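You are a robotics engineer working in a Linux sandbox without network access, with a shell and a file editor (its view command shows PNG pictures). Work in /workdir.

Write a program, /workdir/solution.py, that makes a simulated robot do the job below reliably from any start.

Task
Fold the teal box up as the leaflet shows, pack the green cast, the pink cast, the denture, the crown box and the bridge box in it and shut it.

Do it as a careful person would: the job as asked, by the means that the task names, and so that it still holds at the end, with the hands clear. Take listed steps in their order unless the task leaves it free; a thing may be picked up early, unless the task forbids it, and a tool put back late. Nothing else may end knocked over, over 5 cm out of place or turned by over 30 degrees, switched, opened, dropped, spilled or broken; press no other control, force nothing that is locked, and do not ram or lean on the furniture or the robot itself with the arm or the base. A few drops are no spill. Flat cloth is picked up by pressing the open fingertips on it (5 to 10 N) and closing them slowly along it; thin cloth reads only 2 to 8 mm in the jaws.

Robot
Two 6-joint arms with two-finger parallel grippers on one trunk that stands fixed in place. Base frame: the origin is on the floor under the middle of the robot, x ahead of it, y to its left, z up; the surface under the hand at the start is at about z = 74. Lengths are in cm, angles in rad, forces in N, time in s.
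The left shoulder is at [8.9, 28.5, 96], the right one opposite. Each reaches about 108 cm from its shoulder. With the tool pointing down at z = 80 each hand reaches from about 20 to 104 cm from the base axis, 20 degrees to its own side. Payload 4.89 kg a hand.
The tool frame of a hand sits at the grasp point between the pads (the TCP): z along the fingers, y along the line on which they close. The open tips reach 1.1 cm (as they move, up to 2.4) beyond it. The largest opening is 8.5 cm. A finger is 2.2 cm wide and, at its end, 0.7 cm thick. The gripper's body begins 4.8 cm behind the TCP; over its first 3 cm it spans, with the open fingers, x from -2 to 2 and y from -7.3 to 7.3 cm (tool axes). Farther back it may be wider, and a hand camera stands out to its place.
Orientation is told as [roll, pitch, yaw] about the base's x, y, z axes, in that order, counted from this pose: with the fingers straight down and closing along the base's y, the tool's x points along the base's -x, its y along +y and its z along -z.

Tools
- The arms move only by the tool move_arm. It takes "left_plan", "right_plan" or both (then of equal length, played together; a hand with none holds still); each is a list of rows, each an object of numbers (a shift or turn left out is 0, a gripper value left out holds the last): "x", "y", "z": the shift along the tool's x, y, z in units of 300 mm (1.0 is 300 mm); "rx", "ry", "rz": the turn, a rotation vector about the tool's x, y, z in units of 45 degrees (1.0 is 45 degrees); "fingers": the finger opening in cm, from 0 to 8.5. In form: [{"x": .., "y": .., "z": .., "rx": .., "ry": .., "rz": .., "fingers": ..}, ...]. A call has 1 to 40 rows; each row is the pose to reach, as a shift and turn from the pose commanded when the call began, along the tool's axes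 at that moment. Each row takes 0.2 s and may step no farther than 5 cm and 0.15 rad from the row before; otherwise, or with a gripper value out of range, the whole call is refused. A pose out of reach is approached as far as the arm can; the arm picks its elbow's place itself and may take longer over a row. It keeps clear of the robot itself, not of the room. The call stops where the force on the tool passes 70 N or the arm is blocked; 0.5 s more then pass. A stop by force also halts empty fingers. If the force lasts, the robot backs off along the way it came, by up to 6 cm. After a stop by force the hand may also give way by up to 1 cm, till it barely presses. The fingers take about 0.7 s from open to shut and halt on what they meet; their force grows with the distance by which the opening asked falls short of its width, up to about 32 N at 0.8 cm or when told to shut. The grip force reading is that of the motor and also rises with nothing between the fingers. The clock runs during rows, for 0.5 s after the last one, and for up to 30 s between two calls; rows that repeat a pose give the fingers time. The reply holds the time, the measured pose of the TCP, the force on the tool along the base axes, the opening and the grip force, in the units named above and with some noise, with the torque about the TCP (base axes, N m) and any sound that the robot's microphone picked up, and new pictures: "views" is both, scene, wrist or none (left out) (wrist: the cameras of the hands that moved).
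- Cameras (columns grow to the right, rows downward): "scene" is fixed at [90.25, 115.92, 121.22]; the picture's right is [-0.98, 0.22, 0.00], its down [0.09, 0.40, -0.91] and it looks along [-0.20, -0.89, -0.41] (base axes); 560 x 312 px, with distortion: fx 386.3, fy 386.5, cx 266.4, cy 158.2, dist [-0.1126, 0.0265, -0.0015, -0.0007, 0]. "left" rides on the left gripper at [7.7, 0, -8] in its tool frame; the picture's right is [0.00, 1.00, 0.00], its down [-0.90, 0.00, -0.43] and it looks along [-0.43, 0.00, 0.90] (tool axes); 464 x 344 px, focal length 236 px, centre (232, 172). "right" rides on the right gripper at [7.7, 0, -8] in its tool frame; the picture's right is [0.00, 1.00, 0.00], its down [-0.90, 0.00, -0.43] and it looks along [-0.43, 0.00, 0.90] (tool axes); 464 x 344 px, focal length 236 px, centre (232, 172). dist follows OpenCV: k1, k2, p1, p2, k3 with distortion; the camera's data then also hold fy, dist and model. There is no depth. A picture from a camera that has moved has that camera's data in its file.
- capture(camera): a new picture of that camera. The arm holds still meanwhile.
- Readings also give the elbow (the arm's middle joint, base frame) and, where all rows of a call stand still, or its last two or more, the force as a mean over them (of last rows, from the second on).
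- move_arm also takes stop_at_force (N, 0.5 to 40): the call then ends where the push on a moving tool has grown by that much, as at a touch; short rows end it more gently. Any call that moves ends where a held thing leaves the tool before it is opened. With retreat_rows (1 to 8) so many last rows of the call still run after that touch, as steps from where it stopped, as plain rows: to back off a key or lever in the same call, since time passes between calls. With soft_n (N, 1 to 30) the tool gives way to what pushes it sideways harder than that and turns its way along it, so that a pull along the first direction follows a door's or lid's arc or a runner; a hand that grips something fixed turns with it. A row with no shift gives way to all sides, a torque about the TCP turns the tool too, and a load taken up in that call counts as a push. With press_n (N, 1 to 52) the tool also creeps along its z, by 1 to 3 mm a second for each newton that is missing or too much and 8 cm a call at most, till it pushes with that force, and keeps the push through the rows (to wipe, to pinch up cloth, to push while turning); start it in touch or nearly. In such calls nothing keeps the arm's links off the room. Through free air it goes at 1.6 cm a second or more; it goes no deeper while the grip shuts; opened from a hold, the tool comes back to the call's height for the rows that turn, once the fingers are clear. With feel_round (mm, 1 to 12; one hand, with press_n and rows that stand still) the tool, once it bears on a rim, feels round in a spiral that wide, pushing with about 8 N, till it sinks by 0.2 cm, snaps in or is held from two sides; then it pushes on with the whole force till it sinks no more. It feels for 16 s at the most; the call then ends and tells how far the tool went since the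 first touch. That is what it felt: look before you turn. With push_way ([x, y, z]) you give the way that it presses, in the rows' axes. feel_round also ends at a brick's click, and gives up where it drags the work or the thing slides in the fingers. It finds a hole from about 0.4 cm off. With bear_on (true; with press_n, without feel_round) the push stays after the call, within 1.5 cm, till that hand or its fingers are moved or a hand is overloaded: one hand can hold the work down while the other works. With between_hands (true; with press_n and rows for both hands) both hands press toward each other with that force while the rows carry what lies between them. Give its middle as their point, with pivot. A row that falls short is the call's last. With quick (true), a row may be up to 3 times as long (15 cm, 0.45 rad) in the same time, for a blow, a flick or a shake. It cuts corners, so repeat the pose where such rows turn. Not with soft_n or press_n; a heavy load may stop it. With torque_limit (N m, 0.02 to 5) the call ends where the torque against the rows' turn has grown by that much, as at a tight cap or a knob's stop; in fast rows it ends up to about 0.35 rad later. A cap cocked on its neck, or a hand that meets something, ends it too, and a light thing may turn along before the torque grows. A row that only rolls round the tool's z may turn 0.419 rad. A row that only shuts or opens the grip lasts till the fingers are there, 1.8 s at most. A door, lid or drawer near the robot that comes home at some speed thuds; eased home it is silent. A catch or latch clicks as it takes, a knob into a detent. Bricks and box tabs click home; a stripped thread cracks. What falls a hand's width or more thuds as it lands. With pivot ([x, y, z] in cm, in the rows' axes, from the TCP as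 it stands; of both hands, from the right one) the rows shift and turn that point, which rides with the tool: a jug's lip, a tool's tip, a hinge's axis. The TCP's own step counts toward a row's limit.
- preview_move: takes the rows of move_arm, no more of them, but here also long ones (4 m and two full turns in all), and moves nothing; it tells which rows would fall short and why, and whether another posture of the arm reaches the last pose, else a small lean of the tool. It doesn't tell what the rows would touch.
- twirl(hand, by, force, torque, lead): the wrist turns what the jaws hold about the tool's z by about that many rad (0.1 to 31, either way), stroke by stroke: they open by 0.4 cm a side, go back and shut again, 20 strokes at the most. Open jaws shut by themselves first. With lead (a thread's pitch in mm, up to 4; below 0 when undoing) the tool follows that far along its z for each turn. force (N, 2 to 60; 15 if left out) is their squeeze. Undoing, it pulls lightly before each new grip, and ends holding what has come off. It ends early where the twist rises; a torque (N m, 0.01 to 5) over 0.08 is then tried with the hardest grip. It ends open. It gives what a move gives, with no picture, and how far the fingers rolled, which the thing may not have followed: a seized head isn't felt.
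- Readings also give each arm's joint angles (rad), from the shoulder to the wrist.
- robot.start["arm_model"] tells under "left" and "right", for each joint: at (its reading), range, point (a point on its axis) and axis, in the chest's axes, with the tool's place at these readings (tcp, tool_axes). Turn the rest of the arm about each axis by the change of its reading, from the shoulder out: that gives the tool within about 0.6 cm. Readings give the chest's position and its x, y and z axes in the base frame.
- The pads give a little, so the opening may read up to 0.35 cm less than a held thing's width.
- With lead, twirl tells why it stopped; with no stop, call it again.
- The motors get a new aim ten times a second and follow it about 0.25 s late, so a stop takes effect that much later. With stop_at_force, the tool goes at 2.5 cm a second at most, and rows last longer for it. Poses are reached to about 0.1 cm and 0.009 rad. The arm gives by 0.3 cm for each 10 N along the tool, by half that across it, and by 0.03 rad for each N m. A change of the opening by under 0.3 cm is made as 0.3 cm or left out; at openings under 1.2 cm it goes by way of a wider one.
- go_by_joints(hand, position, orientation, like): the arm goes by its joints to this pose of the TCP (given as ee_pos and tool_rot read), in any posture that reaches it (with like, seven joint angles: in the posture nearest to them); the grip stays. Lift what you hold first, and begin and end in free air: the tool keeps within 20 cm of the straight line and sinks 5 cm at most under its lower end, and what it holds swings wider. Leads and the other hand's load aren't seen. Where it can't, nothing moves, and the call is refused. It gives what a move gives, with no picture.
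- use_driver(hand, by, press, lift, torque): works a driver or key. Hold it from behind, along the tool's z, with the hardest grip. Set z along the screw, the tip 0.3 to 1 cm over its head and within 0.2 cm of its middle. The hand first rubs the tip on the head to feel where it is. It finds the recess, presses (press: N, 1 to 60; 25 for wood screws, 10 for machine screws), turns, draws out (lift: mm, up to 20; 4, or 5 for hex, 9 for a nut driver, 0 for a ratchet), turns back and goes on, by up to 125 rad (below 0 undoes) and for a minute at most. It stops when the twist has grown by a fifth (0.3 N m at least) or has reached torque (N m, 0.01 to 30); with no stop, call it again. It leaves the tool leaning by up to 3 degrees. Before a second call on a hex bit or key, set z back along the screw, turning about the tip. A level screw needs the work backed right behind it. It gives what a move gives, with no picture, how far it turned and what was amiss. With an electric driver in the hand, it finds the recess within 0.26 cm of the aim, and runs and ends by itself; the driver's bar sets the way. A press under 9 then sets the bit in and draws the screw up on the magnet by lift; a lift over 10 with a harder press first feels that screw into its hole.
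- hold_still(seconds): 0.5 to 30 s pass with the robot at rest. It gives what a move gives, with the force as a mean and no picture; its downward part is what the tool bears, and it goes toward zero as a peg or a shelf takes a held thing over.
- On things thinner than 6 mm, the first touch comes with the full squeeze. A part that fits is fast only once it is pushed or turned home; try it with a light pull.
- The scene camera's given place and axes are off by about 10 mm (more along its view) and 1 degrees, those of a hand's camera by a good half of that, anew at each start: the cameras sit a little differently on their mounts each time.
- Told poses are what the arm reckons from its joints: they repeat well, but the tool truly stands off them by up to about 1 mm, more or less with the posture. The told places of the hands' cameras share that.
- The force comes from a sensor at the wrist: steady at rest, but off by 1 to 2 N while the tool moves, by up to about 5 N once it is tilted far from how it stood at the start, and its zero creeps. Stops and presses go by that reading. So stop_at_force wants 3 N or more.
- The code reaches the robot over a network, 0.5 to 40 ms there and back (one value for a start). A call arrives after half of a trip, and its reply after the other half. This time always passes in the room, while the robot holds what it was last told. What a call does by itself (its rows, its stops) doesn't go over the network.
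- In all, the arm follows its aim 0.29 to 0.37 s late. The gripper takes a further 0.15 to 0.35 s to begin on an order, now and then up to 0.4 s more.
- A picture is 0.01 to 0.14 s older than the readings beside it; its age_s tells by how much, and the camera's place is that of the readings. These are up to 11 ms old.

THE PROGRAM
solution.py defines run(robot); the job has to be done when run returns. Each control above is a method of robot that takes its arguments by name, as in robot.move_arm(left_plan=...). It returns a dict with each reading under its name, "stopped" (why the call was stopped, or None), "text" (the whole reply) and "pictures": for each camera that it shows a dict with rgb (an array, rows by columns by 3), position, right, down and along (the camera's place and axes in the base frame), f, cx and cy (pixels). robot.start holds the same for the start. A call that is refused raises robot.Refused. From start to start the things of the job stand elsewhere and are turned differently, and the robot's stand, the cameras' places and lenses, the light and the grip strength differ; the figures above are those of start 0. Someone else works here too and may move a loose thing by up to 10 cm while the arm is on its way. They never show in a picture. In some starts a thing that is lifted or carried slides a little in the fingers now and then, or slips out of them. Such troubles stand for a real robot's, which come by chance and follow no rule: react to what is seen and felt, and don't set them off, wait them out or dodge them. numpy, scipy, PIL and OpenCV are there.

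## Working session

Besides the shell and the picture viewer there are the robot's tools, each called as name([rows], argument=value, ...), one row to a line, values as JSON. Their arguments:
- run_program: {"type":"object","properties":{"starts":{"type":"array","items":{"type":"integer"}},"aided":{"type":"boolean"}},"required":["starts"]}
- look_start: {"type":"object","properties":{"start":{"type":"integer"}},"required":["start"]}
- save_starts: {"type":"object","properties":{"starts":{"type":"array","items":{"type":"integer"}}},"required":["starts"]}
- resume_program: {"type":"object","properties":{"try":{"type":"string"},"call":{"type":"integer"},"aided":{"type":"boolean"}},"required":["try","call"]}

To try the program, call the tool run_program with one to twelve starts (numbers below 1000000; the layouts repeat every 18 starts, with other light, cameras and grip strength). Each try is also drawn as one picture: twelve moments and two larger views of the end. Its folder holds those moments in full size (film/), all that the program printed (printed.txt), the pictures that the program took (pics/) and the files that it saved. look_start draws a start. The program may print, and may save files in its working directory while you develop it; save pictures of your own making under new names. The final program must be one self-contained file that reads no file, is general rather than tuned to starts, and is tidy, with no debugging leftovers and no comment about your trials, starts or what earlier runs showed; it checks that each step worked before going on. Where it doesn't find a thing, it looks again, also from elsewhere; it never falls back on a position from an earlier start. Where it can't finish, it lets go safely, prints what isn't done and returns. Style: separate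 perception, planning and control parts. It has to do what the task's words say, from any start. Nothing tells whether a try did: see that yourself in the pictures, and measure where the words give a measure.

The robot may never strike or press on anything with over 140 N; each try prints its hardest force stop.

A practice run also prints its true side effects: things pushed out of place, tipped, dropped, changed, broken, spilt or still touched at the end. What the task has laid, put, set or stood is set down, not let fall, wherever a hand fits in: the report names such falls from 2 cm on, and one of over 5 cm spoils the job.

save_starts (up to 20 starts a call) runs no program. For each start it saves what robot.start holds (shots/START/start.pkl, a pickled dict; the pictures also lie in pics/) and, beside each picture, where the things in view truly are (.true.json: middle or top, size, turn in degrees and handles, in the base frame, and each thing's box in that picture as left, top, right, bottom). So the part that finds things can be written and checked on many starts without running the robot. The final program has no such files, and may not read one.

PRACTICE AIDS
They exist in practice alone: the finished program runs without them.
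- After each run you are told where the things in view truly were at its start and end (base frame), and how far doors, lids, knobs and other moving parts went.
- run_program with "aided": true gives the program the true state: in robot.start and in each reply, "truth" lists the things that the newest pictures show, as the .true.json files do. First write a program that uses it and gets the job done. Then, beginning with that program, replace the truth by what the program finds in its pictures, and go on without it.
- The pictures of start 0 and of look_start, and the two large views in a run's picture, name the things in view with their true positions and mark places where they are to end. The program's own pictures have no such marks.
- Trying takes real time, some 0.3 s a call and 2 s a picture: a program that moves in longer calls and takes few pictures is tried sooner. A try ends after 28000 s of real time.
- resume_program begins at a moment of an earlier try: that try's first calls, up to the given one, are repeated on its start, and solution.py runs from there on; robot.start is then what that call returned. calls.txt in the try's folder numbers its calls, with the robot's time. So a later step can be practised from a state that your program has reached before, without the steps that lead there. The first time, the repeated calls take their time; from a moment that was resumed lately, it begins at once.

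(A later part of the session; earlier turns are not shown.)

```bash
cd /workdir && wc -l dev/src/*.py
```

```text
  347 dev/src/a_geometry.py
  420 dev/src/b_perception.py
  662 dev/src/c_planning.py
  148 dev/src/d_control.py
  143 dev/src/e_lookout.py
  518 dev/src/f_job.py
   12 dev/src/g_run.py
 2250 total
```

```bash
cd /workdir && cat dev/src/f_job.py
```

```text
# ======================================================================================
# The job
# ======================================================================================

class Carrier:
    """Takes the things from place to place."""

    HOVER = 11.0

    def __init__(self, hands, lookout):
        self.hands, self.lookout = hands, lookout

    def park(self, name, route):
        """Sets a thing down clear of the box's route."""
        def plan(thing):
            return plan_parking(thing, route, self.lookout.bench, self.lookout.others(name))

        for _ in range(5):
            if self.bring(name, plan):
                return
        raise Failure(f"the {name} could not be set aside")

    def pack(self, name):
        """Sets a thing in its place in the box; each new attempt allows it to be farther off."""
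        def plan(thing):
            return plan_packing(thing, self.lookout.box, self.lookout.others(name))

        for allowed in (0.45, 0.55, 0.65, 0.8, 1.0, 1.3, 2.0, 3.0):
            if plan(self.lookout.things[name]) is None:
                self.park(name, [self.lookout.box])
            arrived = self.bring(name, plan, prop=0.7 if allowed < 1.0 else 2.7)
            if arrived and misplacement(self.lookout.things[name], self.lookout.box) < allowed:
                return
        raise Failure(f"the {name} could not be packed")

    def bring(self, name, plan, prop=np.inf):
        """Takes a thing and sets it down as planned; tells whether that worked.

        A thing that touches down higher than prop, or whose box has gone, is put back on the table.
        """
        lookout = self.lookout
        transfer = self.approach(name, plan)
        if transfer is None:
            return False
        hand, goal = transfer.hand, lookout.things[name].moved(transfer.leave @ inverse(transfer.take))
        carried = self.take(transfer) and self.carry(name, transfer)
        box_gone = carried and is_inside(goal, lookout.box) and not lookout.has_box_stayed(lookout.view(hand))
        arrived = carried and not box_gone and self.set_down(transfer) < prop and self.is_loaded(hand)
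        if not arrived and self.is_loaded(hand):
            self.put_back(name, transfer)
        self.let_go(transfer)
        if arrived:
            lookout.things[name] = goal
        if box_gone:
            lookout.find_box_again()
        elif arrived and is_inside(goal, lookout.box):
            lookout.look_into_box(hand)
        else:
            self.look_for(name, hand)
        return arrived

    def obstacles(self, name):
        return list_obstacles(self.lookout.box, self.lookout.bench, self.lookout.others(name))

    def look_for(self, name, hand):
        if not self.lookout.spot(name, [self.lookout.view(hand)]):
            self.lookout.search(name)

    def approach(self, name, plan):
        """Gets a hand over a thing and sees from there that it is still in its place."""
        for _ in range(4):
            thing = self.lookout.things[name]
            transfer = plan(thing)
            if transfer is None:
                return None
            hand, (hover, _) = transfer.hand, backed_off((transfer.take, None), self.HOVER)
            self.lookout.give_room(hand)
            self.hands.travel(hand, hover, WIDE_OPEN)
            self.look_for(name, hand)
            take = thing.motion_to(self.lookout.things[name]) @ transfer.take
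            if is_near(self.hands.aim[hand], backed_off((take, None), self.HOVER)[0]):
                return replace(transfer, take=take)
        return None

    def is_loaded(self, hand):
        return self.hands.gap[hand] == 0 and self.hands.opening(hand) > 1.5

    def take(self, transfer):
        hands, hand = self.hands, transfer.hand
        around = (transfer.take, min(transfer.width + transfer.play, WIDE_OPEN))
        hands.move(hand, [backed_off(around, 8)] * 2 + [backed_off(around, 5.5)] * 2)
        if not hands.creep({hand: [around]}):
            return False
        hands.set_gap(hand, 0.0)
        if abs(hands.opening(hand) - transfer.width) < transfer.tolerance:
            return True
        hands.set_gap(hand, around[1])
        return False

    def carry(self, name, transfer):
        """Tells whether the thing got to above its goal."""
        hands, hand = self.hands, transfer.hand
        way = plan_carry(transfer, self.lookout.bench, self.obstacles(name))
        if not hands.follow({hand: way}, CARRYING, carrying=True):
            hands.wait(1)
        return is_near(hands.where(hand), way[-1][0]) and self.is_loaded(hand)

    def set_down(self, transfer):
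        """Lowers the hand till its load touches; tells how far above the planned height that was."""
        hands, hand = self.hands, transfer.hand
        here = hands.aim[hand]
        lowest = transfer.leave if is_near(at_level(here, transfer.leave), transfer.leave) else here
        hands.creep({hand: [(shifted(at_level(lowest, transfer.leave), -0.3 * Z), None)]}, 3.5)
        hands.aim[hand] = hands.where(hand)
        return (hands.where(hand) - transfer.leave)[2, 3]

    def put_back(self, name, transfer):
        """Sets a load down where the hand is, if the table is free there, or else where it was taken."""
        back = replace(transfer, take=self.hands.aim[transfer.hand], leave=transfer.take, lift=3.0)
        if is_over_obstacle(back.take[:3, 3], self.obstacles(name)):
            self.carry(name, back)
        self.set_down(back)

    def let_go(self, transfer):
        hands, hand = self.hands, transfer.hand
        hands.set_gap(hand, min(max(hands.opening(hand), transfer.width) + 0.8, WIDE_OPEN))
        here = (hands.aim[hand], None)
        hands.move(hand, [backed_off(here, 7), (backed_off(here, self.HOVER)[0], WIDE_OPEN)] + [(None, None)] * 2)


class Slider:
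    """Slides the flat blank over the table under pressing fingertips."""

    HOVER = 26.0

    def __init__(self, hands, lookout):
        self.hands, self.lookout = hands, lookout

    def slide(self, goal, slack):
        """Brings the blank to a place, stage by stage, to within some cm and twice as many degrees."""
        for _ in range(10):
            blank = self.lookout.box
            to_turn = abs(wrap(goal.yaw - blank.yaw))
            if np.hypot(goal.x - blank.x, goal.y - blank.y) < slack and to_turn < 2 * slack:
                return
            self.stage(blank, blank_between(blank, goal, 1 / np.ceil(max(to_turn, 1) / 50)))
        raise Failure("the blank could not be slid to the work place")

    def stage(self, blank, goal):
        hands, lookout = self.hands, self.lookout
        points = plan_press_points(blank, goal)

        def ways(box, *heights):
            return {hand: placed(box.frame, [above(point, z) for z in heights]) for hand, point in points.items()}

        if len(points) == 1:
            lookout.give_room(*points)
        hands.move_both({hand: plan_travel(hand, hands.aim[hand], *way[0])
                         for hand, way in ways(blank, self.HOVER).items()})
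        lookout.follow_blank(points, blank)
        if not is_near(lookout.box.frame, blank.frame):
            return
        blank = lookout.box
        hands.move_both(ways(blank, 4))
        if hands.creep(ways(blank, 0.3)):
            boxes = plan_drag(blank, goal, points)
            hands.drag({hand: [ways(box, -0.2)[hand][0] for box in boxes[:1] * 5 + boxes + boxes[-1:]]
                        for hand in points}, 14)
            blank = boxes[-1]
        hands.move_both(ways(blank, 1), SLOW)
        hands.move_both(ways(blank, self.HOVER))
        lookout.follow_blank(points, blank)


class Folder:
    """Folds the box and shuts it; ways are given in the box frame."""

    def __init__(self, hands, lookout):
        self.hands, self.lookout = hands, lookout

    def angle(self, name):
        return self.lookout.box.angles.get(name, 0.0)

    def expect(self, angles):
        self.lookout.box = self.lookout.box.folded(angles)

    def at_box(self, ways):
        return {hand: placed(self.lookout.box.frame, way) for hand, way in ways.items()}

    def move(self, **ways):
        self.hands.move_both(self.at_box(ways))

    def work(self, step=SLOW, **ways):
        self.hands.move_both(self.at_box(ways), step, free=False)

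    def withdraw(self, first):
        """Both hands rise from the box, one after the other, and go to where they see it."""
        for hand in (first, OTHER[first]):
            self.hands.follow({hand: [(shifted(self.hands.aim[hand], 3 * Z), None)]})
        self.hands.move_both({hand: [(shifted(aim, excess(TABLE + 15, aim[2, 3]) * Z), None),
                                     self.lookout.standby(hand), (None, None)]
                              for hand, aim in self.hands.aim.items()})

    def until(self, done, action, hand, ranges, task):
        """Repeats an action of a hand until a look at the box shows that it has worked."""
        for attempt in range(3):
            try:
                action(attempt)
            except Failure as trouble:
                print(f"Trouble while trying to {task}: {trouble}.")
                self.hands.release()
            self.withdraw(hand)
            self.lookout.look_at_box(ranges)
            if done():
                return
        raise Failure(f"could not {task}")

    def hold_down(self, holder, holding, **starts):
        """A hand bears on the box's floor; the other one may come down to a start at the same time."""
        self.move(**{holder: [above(holding, 13), above(holding, 6.5)]},
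                  **{hand: [above(start, 6.5)] for hand, start in starts.items()})
        ways = {hand: [above(start, 0.3)] for hand, start in {holder: holding, **starts}.items()}
        if not self.hands.creep(self.at_box(ways), 10):
            raise Failure("something is under the fingers")
        self.hands.press(holder, 30, bear_on=True)

    def come_down(self, hand, start, holding):
        """One hand comes to the start of its way while the other one holds the box down."""
        self.move(**{hand: [above(start, 13)]})
        self.hold_down(OTHER[hand], holding, **{hand: start})

    def scoop(self, hand, edge, holding):
        """Feels for the table and for a flat panel's edge, and gets the fingers under the panel."""
        frame, start = self.lookout.box.frame, plan_bite(edge, -0.7)
        self.come_down(hand, start, holding)
        self.hands.press(hand, 4)
        level = (self.hands.where(hand) - frame @ start[0])[2, 3]

        def skim(way):
            self.work(**{hand: [above(waypoint, level) for waypoint in way]})

        skim([plan_bite(edge, -0.5)] * 3)
        unloaded, outward = self.hands.force(hand), frame[:3, :3] @ vec(*edge.outward, 0)
        for bite in steps(0.2, 1.2, 0.25):
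            skim([plan_bite(edge, bite)] * 3)
            push = (self.hands.force(hand) - unloaded) @ outward
            if push > 1.5:
                bite += (6 - push) / 20
                break
        skim(plan_scoop(edge, bite))

    # ---- The steps of the leaflet ----

    def fold(self):
        self.lookout.calibrate([self.lookout.view(hand) for hand in SIDE])
        for hand in ("right", "left"):
            self.fold_side(hand)
        for hand in ("right", "left"):
            self.fold_ear(hand, "front")
        self.raise_front()
        self.roll_front()
        for hand in ("right", "left"):
            self.fold_ear(hand, "back")
        self.fold_wings()
        self.fold_flap()

    def fold_side(self, hand):
        """The side is laid almost flat on the floor, so that it springs back to upright."""
        name, holding = f"{hand} side", plan_hold(OTHER[hand], -SIDE[hand] * 4, 0, 12)

        def action(attempt):
            first = 20 if self.angle(name) < 28 else self.angle(name) - 20
            way = plan_side(hand, first, 160 + 5 * attempt)
            if self.angle(name) < 28:
                self.scoop(hand, side_edge(hand), holding)
            else:
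                self.come_down(hand, beside(way[0], SIDE[hand] * 2, 0, 0), holding)
            self.work(FAST, **{hand: way})
            self.hands.wait(6)
            self.work(FAST, **{hand: plan_side(hand, 152, 72)})
            self.expect({f"{hand} {end} ear": -35 for end in ("front", "back")})

        self.until(lambda: self.angle(name) > 84, action, hand, {name: (0, 108)}, f"fold the {name}")

    def fold_ear(self, hand, end):
        name = f"{hand} {end} ear"
        holding = plan_hold(OTHER[hand], -SIDE[hand] * 4, 2.5 if end == "front" else -0.5, 10, gap=6)

        def action(_):
            way = plan_ear(hand, end, -60, 150)
            self.come_down(hand, way[0], holding)
            self.work(**{hand: way})
            self.hands.wait(5)
            self.work(FAST, **{hand: plan_ear(hand, end, 140, 60)})

        self.until(lambda: self.angle(name) > 66, action, hand,
                   {f"{hand} side": (66, 102), name: (-42, 90)}, f"fold the {name}")
        self.expect({name: 86})

    def raise_front(self):
        def action(_):
            self.scoop("right", FRONT_EDGE, FRONT_HOLD)
            self.work(right=plan_front(16, 99))
            self.hands.wait(2)
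            way = plan_front(94, 45, 8)
            self.work(right=way + [beside(way[-1], 0, -3, 0)])

        self.until(lambda: self.angle("front wall") > 25, action, "right",
                   {"front wall": (0, 90), "inner wall": (0, 24)}, "raise the front wall")

    def roll_front(self):
        """Rolls the inner wall over the ears and locks it."""
        def action(_):
            way = plan_roll(45, 140)
            start = beside(way[0], 0, -3, 0)
            self.come_down("right", start, FRONT_HOLD)
            self.work(right=[start] + way)
            way = plan_roll(145, 250)
            for index in range(0, len(way), 2):
                self.work(right=way[index:index + 2])
                if np.linalg.norm(self.hands.force("right")) > 30:
                    raise Failure("the inner wall is jammed")
            self.lock_front()
            self.expect({"wall top": 92, "inner wall": 88, **{name: 90 for name in self.lookout.box.angles
                                                              if name.endswith(("side", "ear"))}})

        self.until(lambda: abs(self.angle("front wall") - 90) < 8 and self.hands.clicks > 0, action, "right",
                   {"front wall": (30, 96)}, "lock the front wall")

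    def lock_front(self):
        """Squeezes the double wall at its foot and presses on its top till the tabs click home."""
        top = on_wall_top(0)
        over = (above(top, 1.7)[0], 3.0)
        for _ in range(3):
            self.work(FAST, right=[astride_front(3.0, 1.7)] + [astride_front(3.0, 0.65)] * 2)
            self.work(FAST, right=[astride_front(1.9, 0.6)] * 4 + [astride_front(0.0, 0.6)] * 12)
            self.hands.set_gap("right", 3.0)
            self.move(right=[over] + [above(top, 1.7)] * 4 + [above(top, 0.4)])
            for newtons in (8, 15, 28):
                self.hands.press("right", newtons)
            self.hands.wait(2)
            if self.hands.clicks:
                return
            self.move(right=[above(top, 1.7)] + [over] * 4 + [astride_front(3.0, 6.5)])

    def fold_wings(self):
        """The left hand raises the lid by its left wing and holds it while the right wing is folded."""
        holding = plan_hold("right", 3.5, -0.5, 18, gap=6)

        def twist(hand, first, last):
            self.work(**{hand: [pinch_wing(hand, angle) for angle in (*steps(first, last, 6), *[last] * 6)]})
            self.work(FAST, **{hand: [pinch_wing(hand, angle) for angle in steps(last, 50, 10)]})

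        def action(_):
            twist("left", self.raise_lid(holding), 120)
            self.hands.lift("right", 4)
            astride = pinch_wing("right", self.angle("right wing"), 4.0)
            self.move(right=[above(holding, 8), (beside(holding, 10, -2, 18)[0], 4.0),
                             beside(backed_off(astride, 7), 3, 0, 0), backed_off(astride, 6), astride])
            self.hands.set_gap("right", 0.0)
            twist("right", self.angle("right wing"), 112)
            astride = pinch_wing("right", 50, 3.0)
            self.work(FAST, right=[astride] * 4 + [backed_off(astride, 8), plan_standby("right")])
            leaning = [{"back wall": angle, "lid": 2} for angle in steps(80, 52, 7)]
            astride = pinch_wing("left", 50, 3.0, leaning[-1])
            self.work(left=[pinch_wing("left", 50, 0.0, lid) for lid in leaning] + [astride] * 4)
            self.work(FAST, left=[backed_off(astride, 7)])
            self.expect({"left wing": 52, "right wing": 52})

        self.until(lambda: min(map(self.angle, ("back wall", "left wing", "right wing"))) > 30, action, "left",
                   {"back wall": (0, 72), "left wing": (0, 84), "right wing": (0, 84)}, "fold the lid's wings")

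    def raise_lid(self, holding):
        """Ends with the lid upright and its left wing pinched; tells the wing's angle."""
        back_wall, wing = self.angle("back wall"), self.angle("left wing")
        if back_wall < 25:
            self.scoop("left", WING_EDGE, holding)
            self.work(left=plan_raise_lid(8, 92))
            self.work(left=[pinch_wing("left", 0, 4.6)] * 2 + [pinch_wing("left", 0)] * 6)
            return 0
        astride = pinch_wing("left", wing, 4.6, {"back wall": back_wall})
        self.move(left=[beside(backed_off(astride, 7), -8, 0, 3), backed_off(astride, 6)])
        self.hold_down("right", holding)
        self.work(left=[astride])
        self.hands.set_gap("left", 0.0)
        self.work(left=[pinch_wing("left", wing, 0.0, {"back wall": angle}) for angle in steps(back_wall, 86, 6)])
        return wing

    def fold_flap(self):
        holding = plan_hold("right", 3.5, -0.5, 25, gap=6)

        def action(_):
            lid = {name: self.angle(name) for name in ("back wall", "lid")}
            astride = pinch_flap({**lid, "flap": self.angle("flap")}, 6.0)
            self.move(left=[beside(astride, -14, -1, 5), beside(astride, -8, 0, 0)])
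            self.hold_down("right", holding)
            self.work(left=[astride])
            self.hands.set_gap("left", 0.0)
            way = plan_flap(lid, self.angle("flap"), 108)
            self.work(left=way + way[-1:] * 6)
            way = plan_flap(lid, 100, 50)
            astride = (way[-1][0], 3.0)
            self.work(FAST, left=way + [astride] * 4 + [backed_off(astride, 8)])

        self.until(lambda: self.angle("flap") > 30, action, "left",
                   {"back wall": (24, 72), "flap": (0, 84)}, "fold the lid's flap")

    # ---- Shutting ----

    def shut(self):
        self.lookout.find_box_again()

        def action(_):
            self.sweep_lid()
            self.tuck_wings()
            self.tuck_flap()
            self.expect({name: 88 for name in ("back wall", *SHUT)})

        self.until(lambda: all(self.angle(name) > least for name, least in SHUT.items()), action, "right",
                   {name: (0, 90) for name in SHUT}, "shut the lid")

    def sweep_lid(self):
        """The left hand brings the lid over, and the right one takes hold of its right wing."""
        holding = on_wall_top(2, 32)
        way = plan_sweep(self.angle("back wall") + self.angle("lid") - 8, 128)
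        self.move(left=[beside(way[0], -18, 1, 12), beside(way[0], -10, 3, 4), beside(way[0], 0, 3, 1)],
                  right=[above(holding, 8), above(holding, 2)])
        self.work(right=[above(holding, 0.3)])
        self.hands.press("right", 12, bear_on=True)
        self.work(2.5, left=way)
        self.hands.wait(3)
        self.work(left=plan_sweep(122, 113))
        self.hands.lift("right", 3)
        hook = cup_wing("right", 20, 35)
        self.move(right=[beside(holding, 10, -3, 6), beside(hook, 9, -2, 1), beside(hook, 4, 1, 0), hook,
                         cup_wing("right", 25, 35)])

    def tuck_wings(self):
        """Both hands squeeze the wings in and lower the lid till they are between the sides."""
        behind, hook = plan_sweep(113, 113)[0], cup_wing("left", 21, 35)
        self.move(left=[beside(behind, 0, 2, 1), beside(behind, -6, 4, 4), beside(hook, -5, 3, 3),
                        beside(hook, -3, 1, 0), hook, cup_wing("left", 25, 35)])
        self.work(GENTLE, **{hand: [cup_wing(hand, 25, fold) for fold in np.repeat(steps(45, 110, 10), 2)]
                             for hand in SIDE})
        self.work(**{hand: [cup_wing(hand, lid, 110) for lid in steps(25, 68, 3)] for hand in SIDE})

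    def tuck_flap(self):
        """The left hand backs the box while the right one squeezes the flap in and presses the lid home."""
        loose, back = cup_wing("left", 68, 70), cup_back(68)
        self.work(FAST, left=[loose] * 3 + [backed_off(loose, 6)])
        self.move(left=[beside(backed_off(back, 6), -3, 0, 4), backed_off(back, 3)])
        self.work(GENTLE, left=[back])
        loose, hook = cup_wing("right", 68, 70), cup_flap(60, 38)
        self.work(FAST, right=[loose] * 3 + [backed_off(loose, 6)])
        self.move(right=[beside(backed_off(hook, 6), 3, 0, 2), backed_off(hook, 3), hook])
        self.work(GENTLE, right=[cup_flap(65, fold) for fold in np.repeat(steps(50, 118, 10), 2)])
        self.work(GENTLE, right=[cup_flap(lid, 118) for lid in steps(65, 78, 2)])
        self.work(right=[cup_flap(78, fold) for fold in steps(100, 0, 20)])
        self.work(GENTLE, right=[cup_flap(lid, 0) for lid in (83, 87, 90, 90, 90)])
        self.move(left=[backed_off(back, 6), beside(backed_off(back, 6), -10, 0, 10)])
        self.hands.wait(3)


class Job:
    """The steps of the job in their order."""

    def __init__(self, robot):
        self.hands = Hands(robot)
        self.lookout = Lookout(self.hands)
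        self.carrier = Carrier(self.hands, self.lookout)
        self.folder = Folder(self.hands, self.lookout)

    def make_room(self):
        """Brings the blank to where both hands reach it, and the things to its right."""
        lookout, slider = self.lookout, Slider(self.hands, self.lookout)
        lookout.survey()
        goal = choose_work_place(lookout.bench)
        route = plan_blank_route(lookout.box, goal, lookout.bench)
        for _ in range(3):
            self.set_aside(route, lambda thing: is_in_the_way(thing, route))
            for place in route[1:]:
                slider.slide(place, 1.5 if place is goal else 4.0)
            self.set_aside([goal], lambda thing: is_in_the_way(thing, [goal]) or not is_at_hand(thing, goal))
            lookout.find_box_again()
            if is_near(lookout.box.frame, goal.frame):
                return
            route = [lookout.box, goal]
        raise Failure("the blank does not stay at the work place")

    def set_aside(self, route, misplaced):
        for _ in range(3 * len(KINDS)):
            things = [thing for thing in self.lookout.things.values() if misplaced(thing)]
            if not things:
                return
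            nearest = min(things, key=lambda thing: min(stretch(hand, thing.place) for hand in SIDE))
            self.carrier.park(nearest.name, route)
        raise Failure("there is no room to fold the box")

    def unpacked(self):
        things, box = self.lookout.things, self.lookout.box
        return [name for name in KINDS if name not in things or not is_inside(things[name], box)]

    def pack(self):
        for _ in range(2 * len(KINDS)):
            if not self.unpacked():
                return
            self.carrier.pack(self.unpacked()[0])
        raise Failure("the things do not stay in the box")

    def stop_safely(self):
        """Sets down what a hand still carries and takes the hands away."""
        for hand in SIDE:
            if self.carrier.is_loaded(hand):
                self.hands.creep({hand: [(shifted(self.hands.aim[hand], -25 * Z), None)]}, 3.5)
        self.hands.release()
        for hand in SIDE:
            aim = self.hands.aim[hand]
            self.hands.follow({hand: [(shifted(aim, excess(TRAVEL_HEIGHT, aim[2, 3]) * Z), None)]}, SLOW)
```

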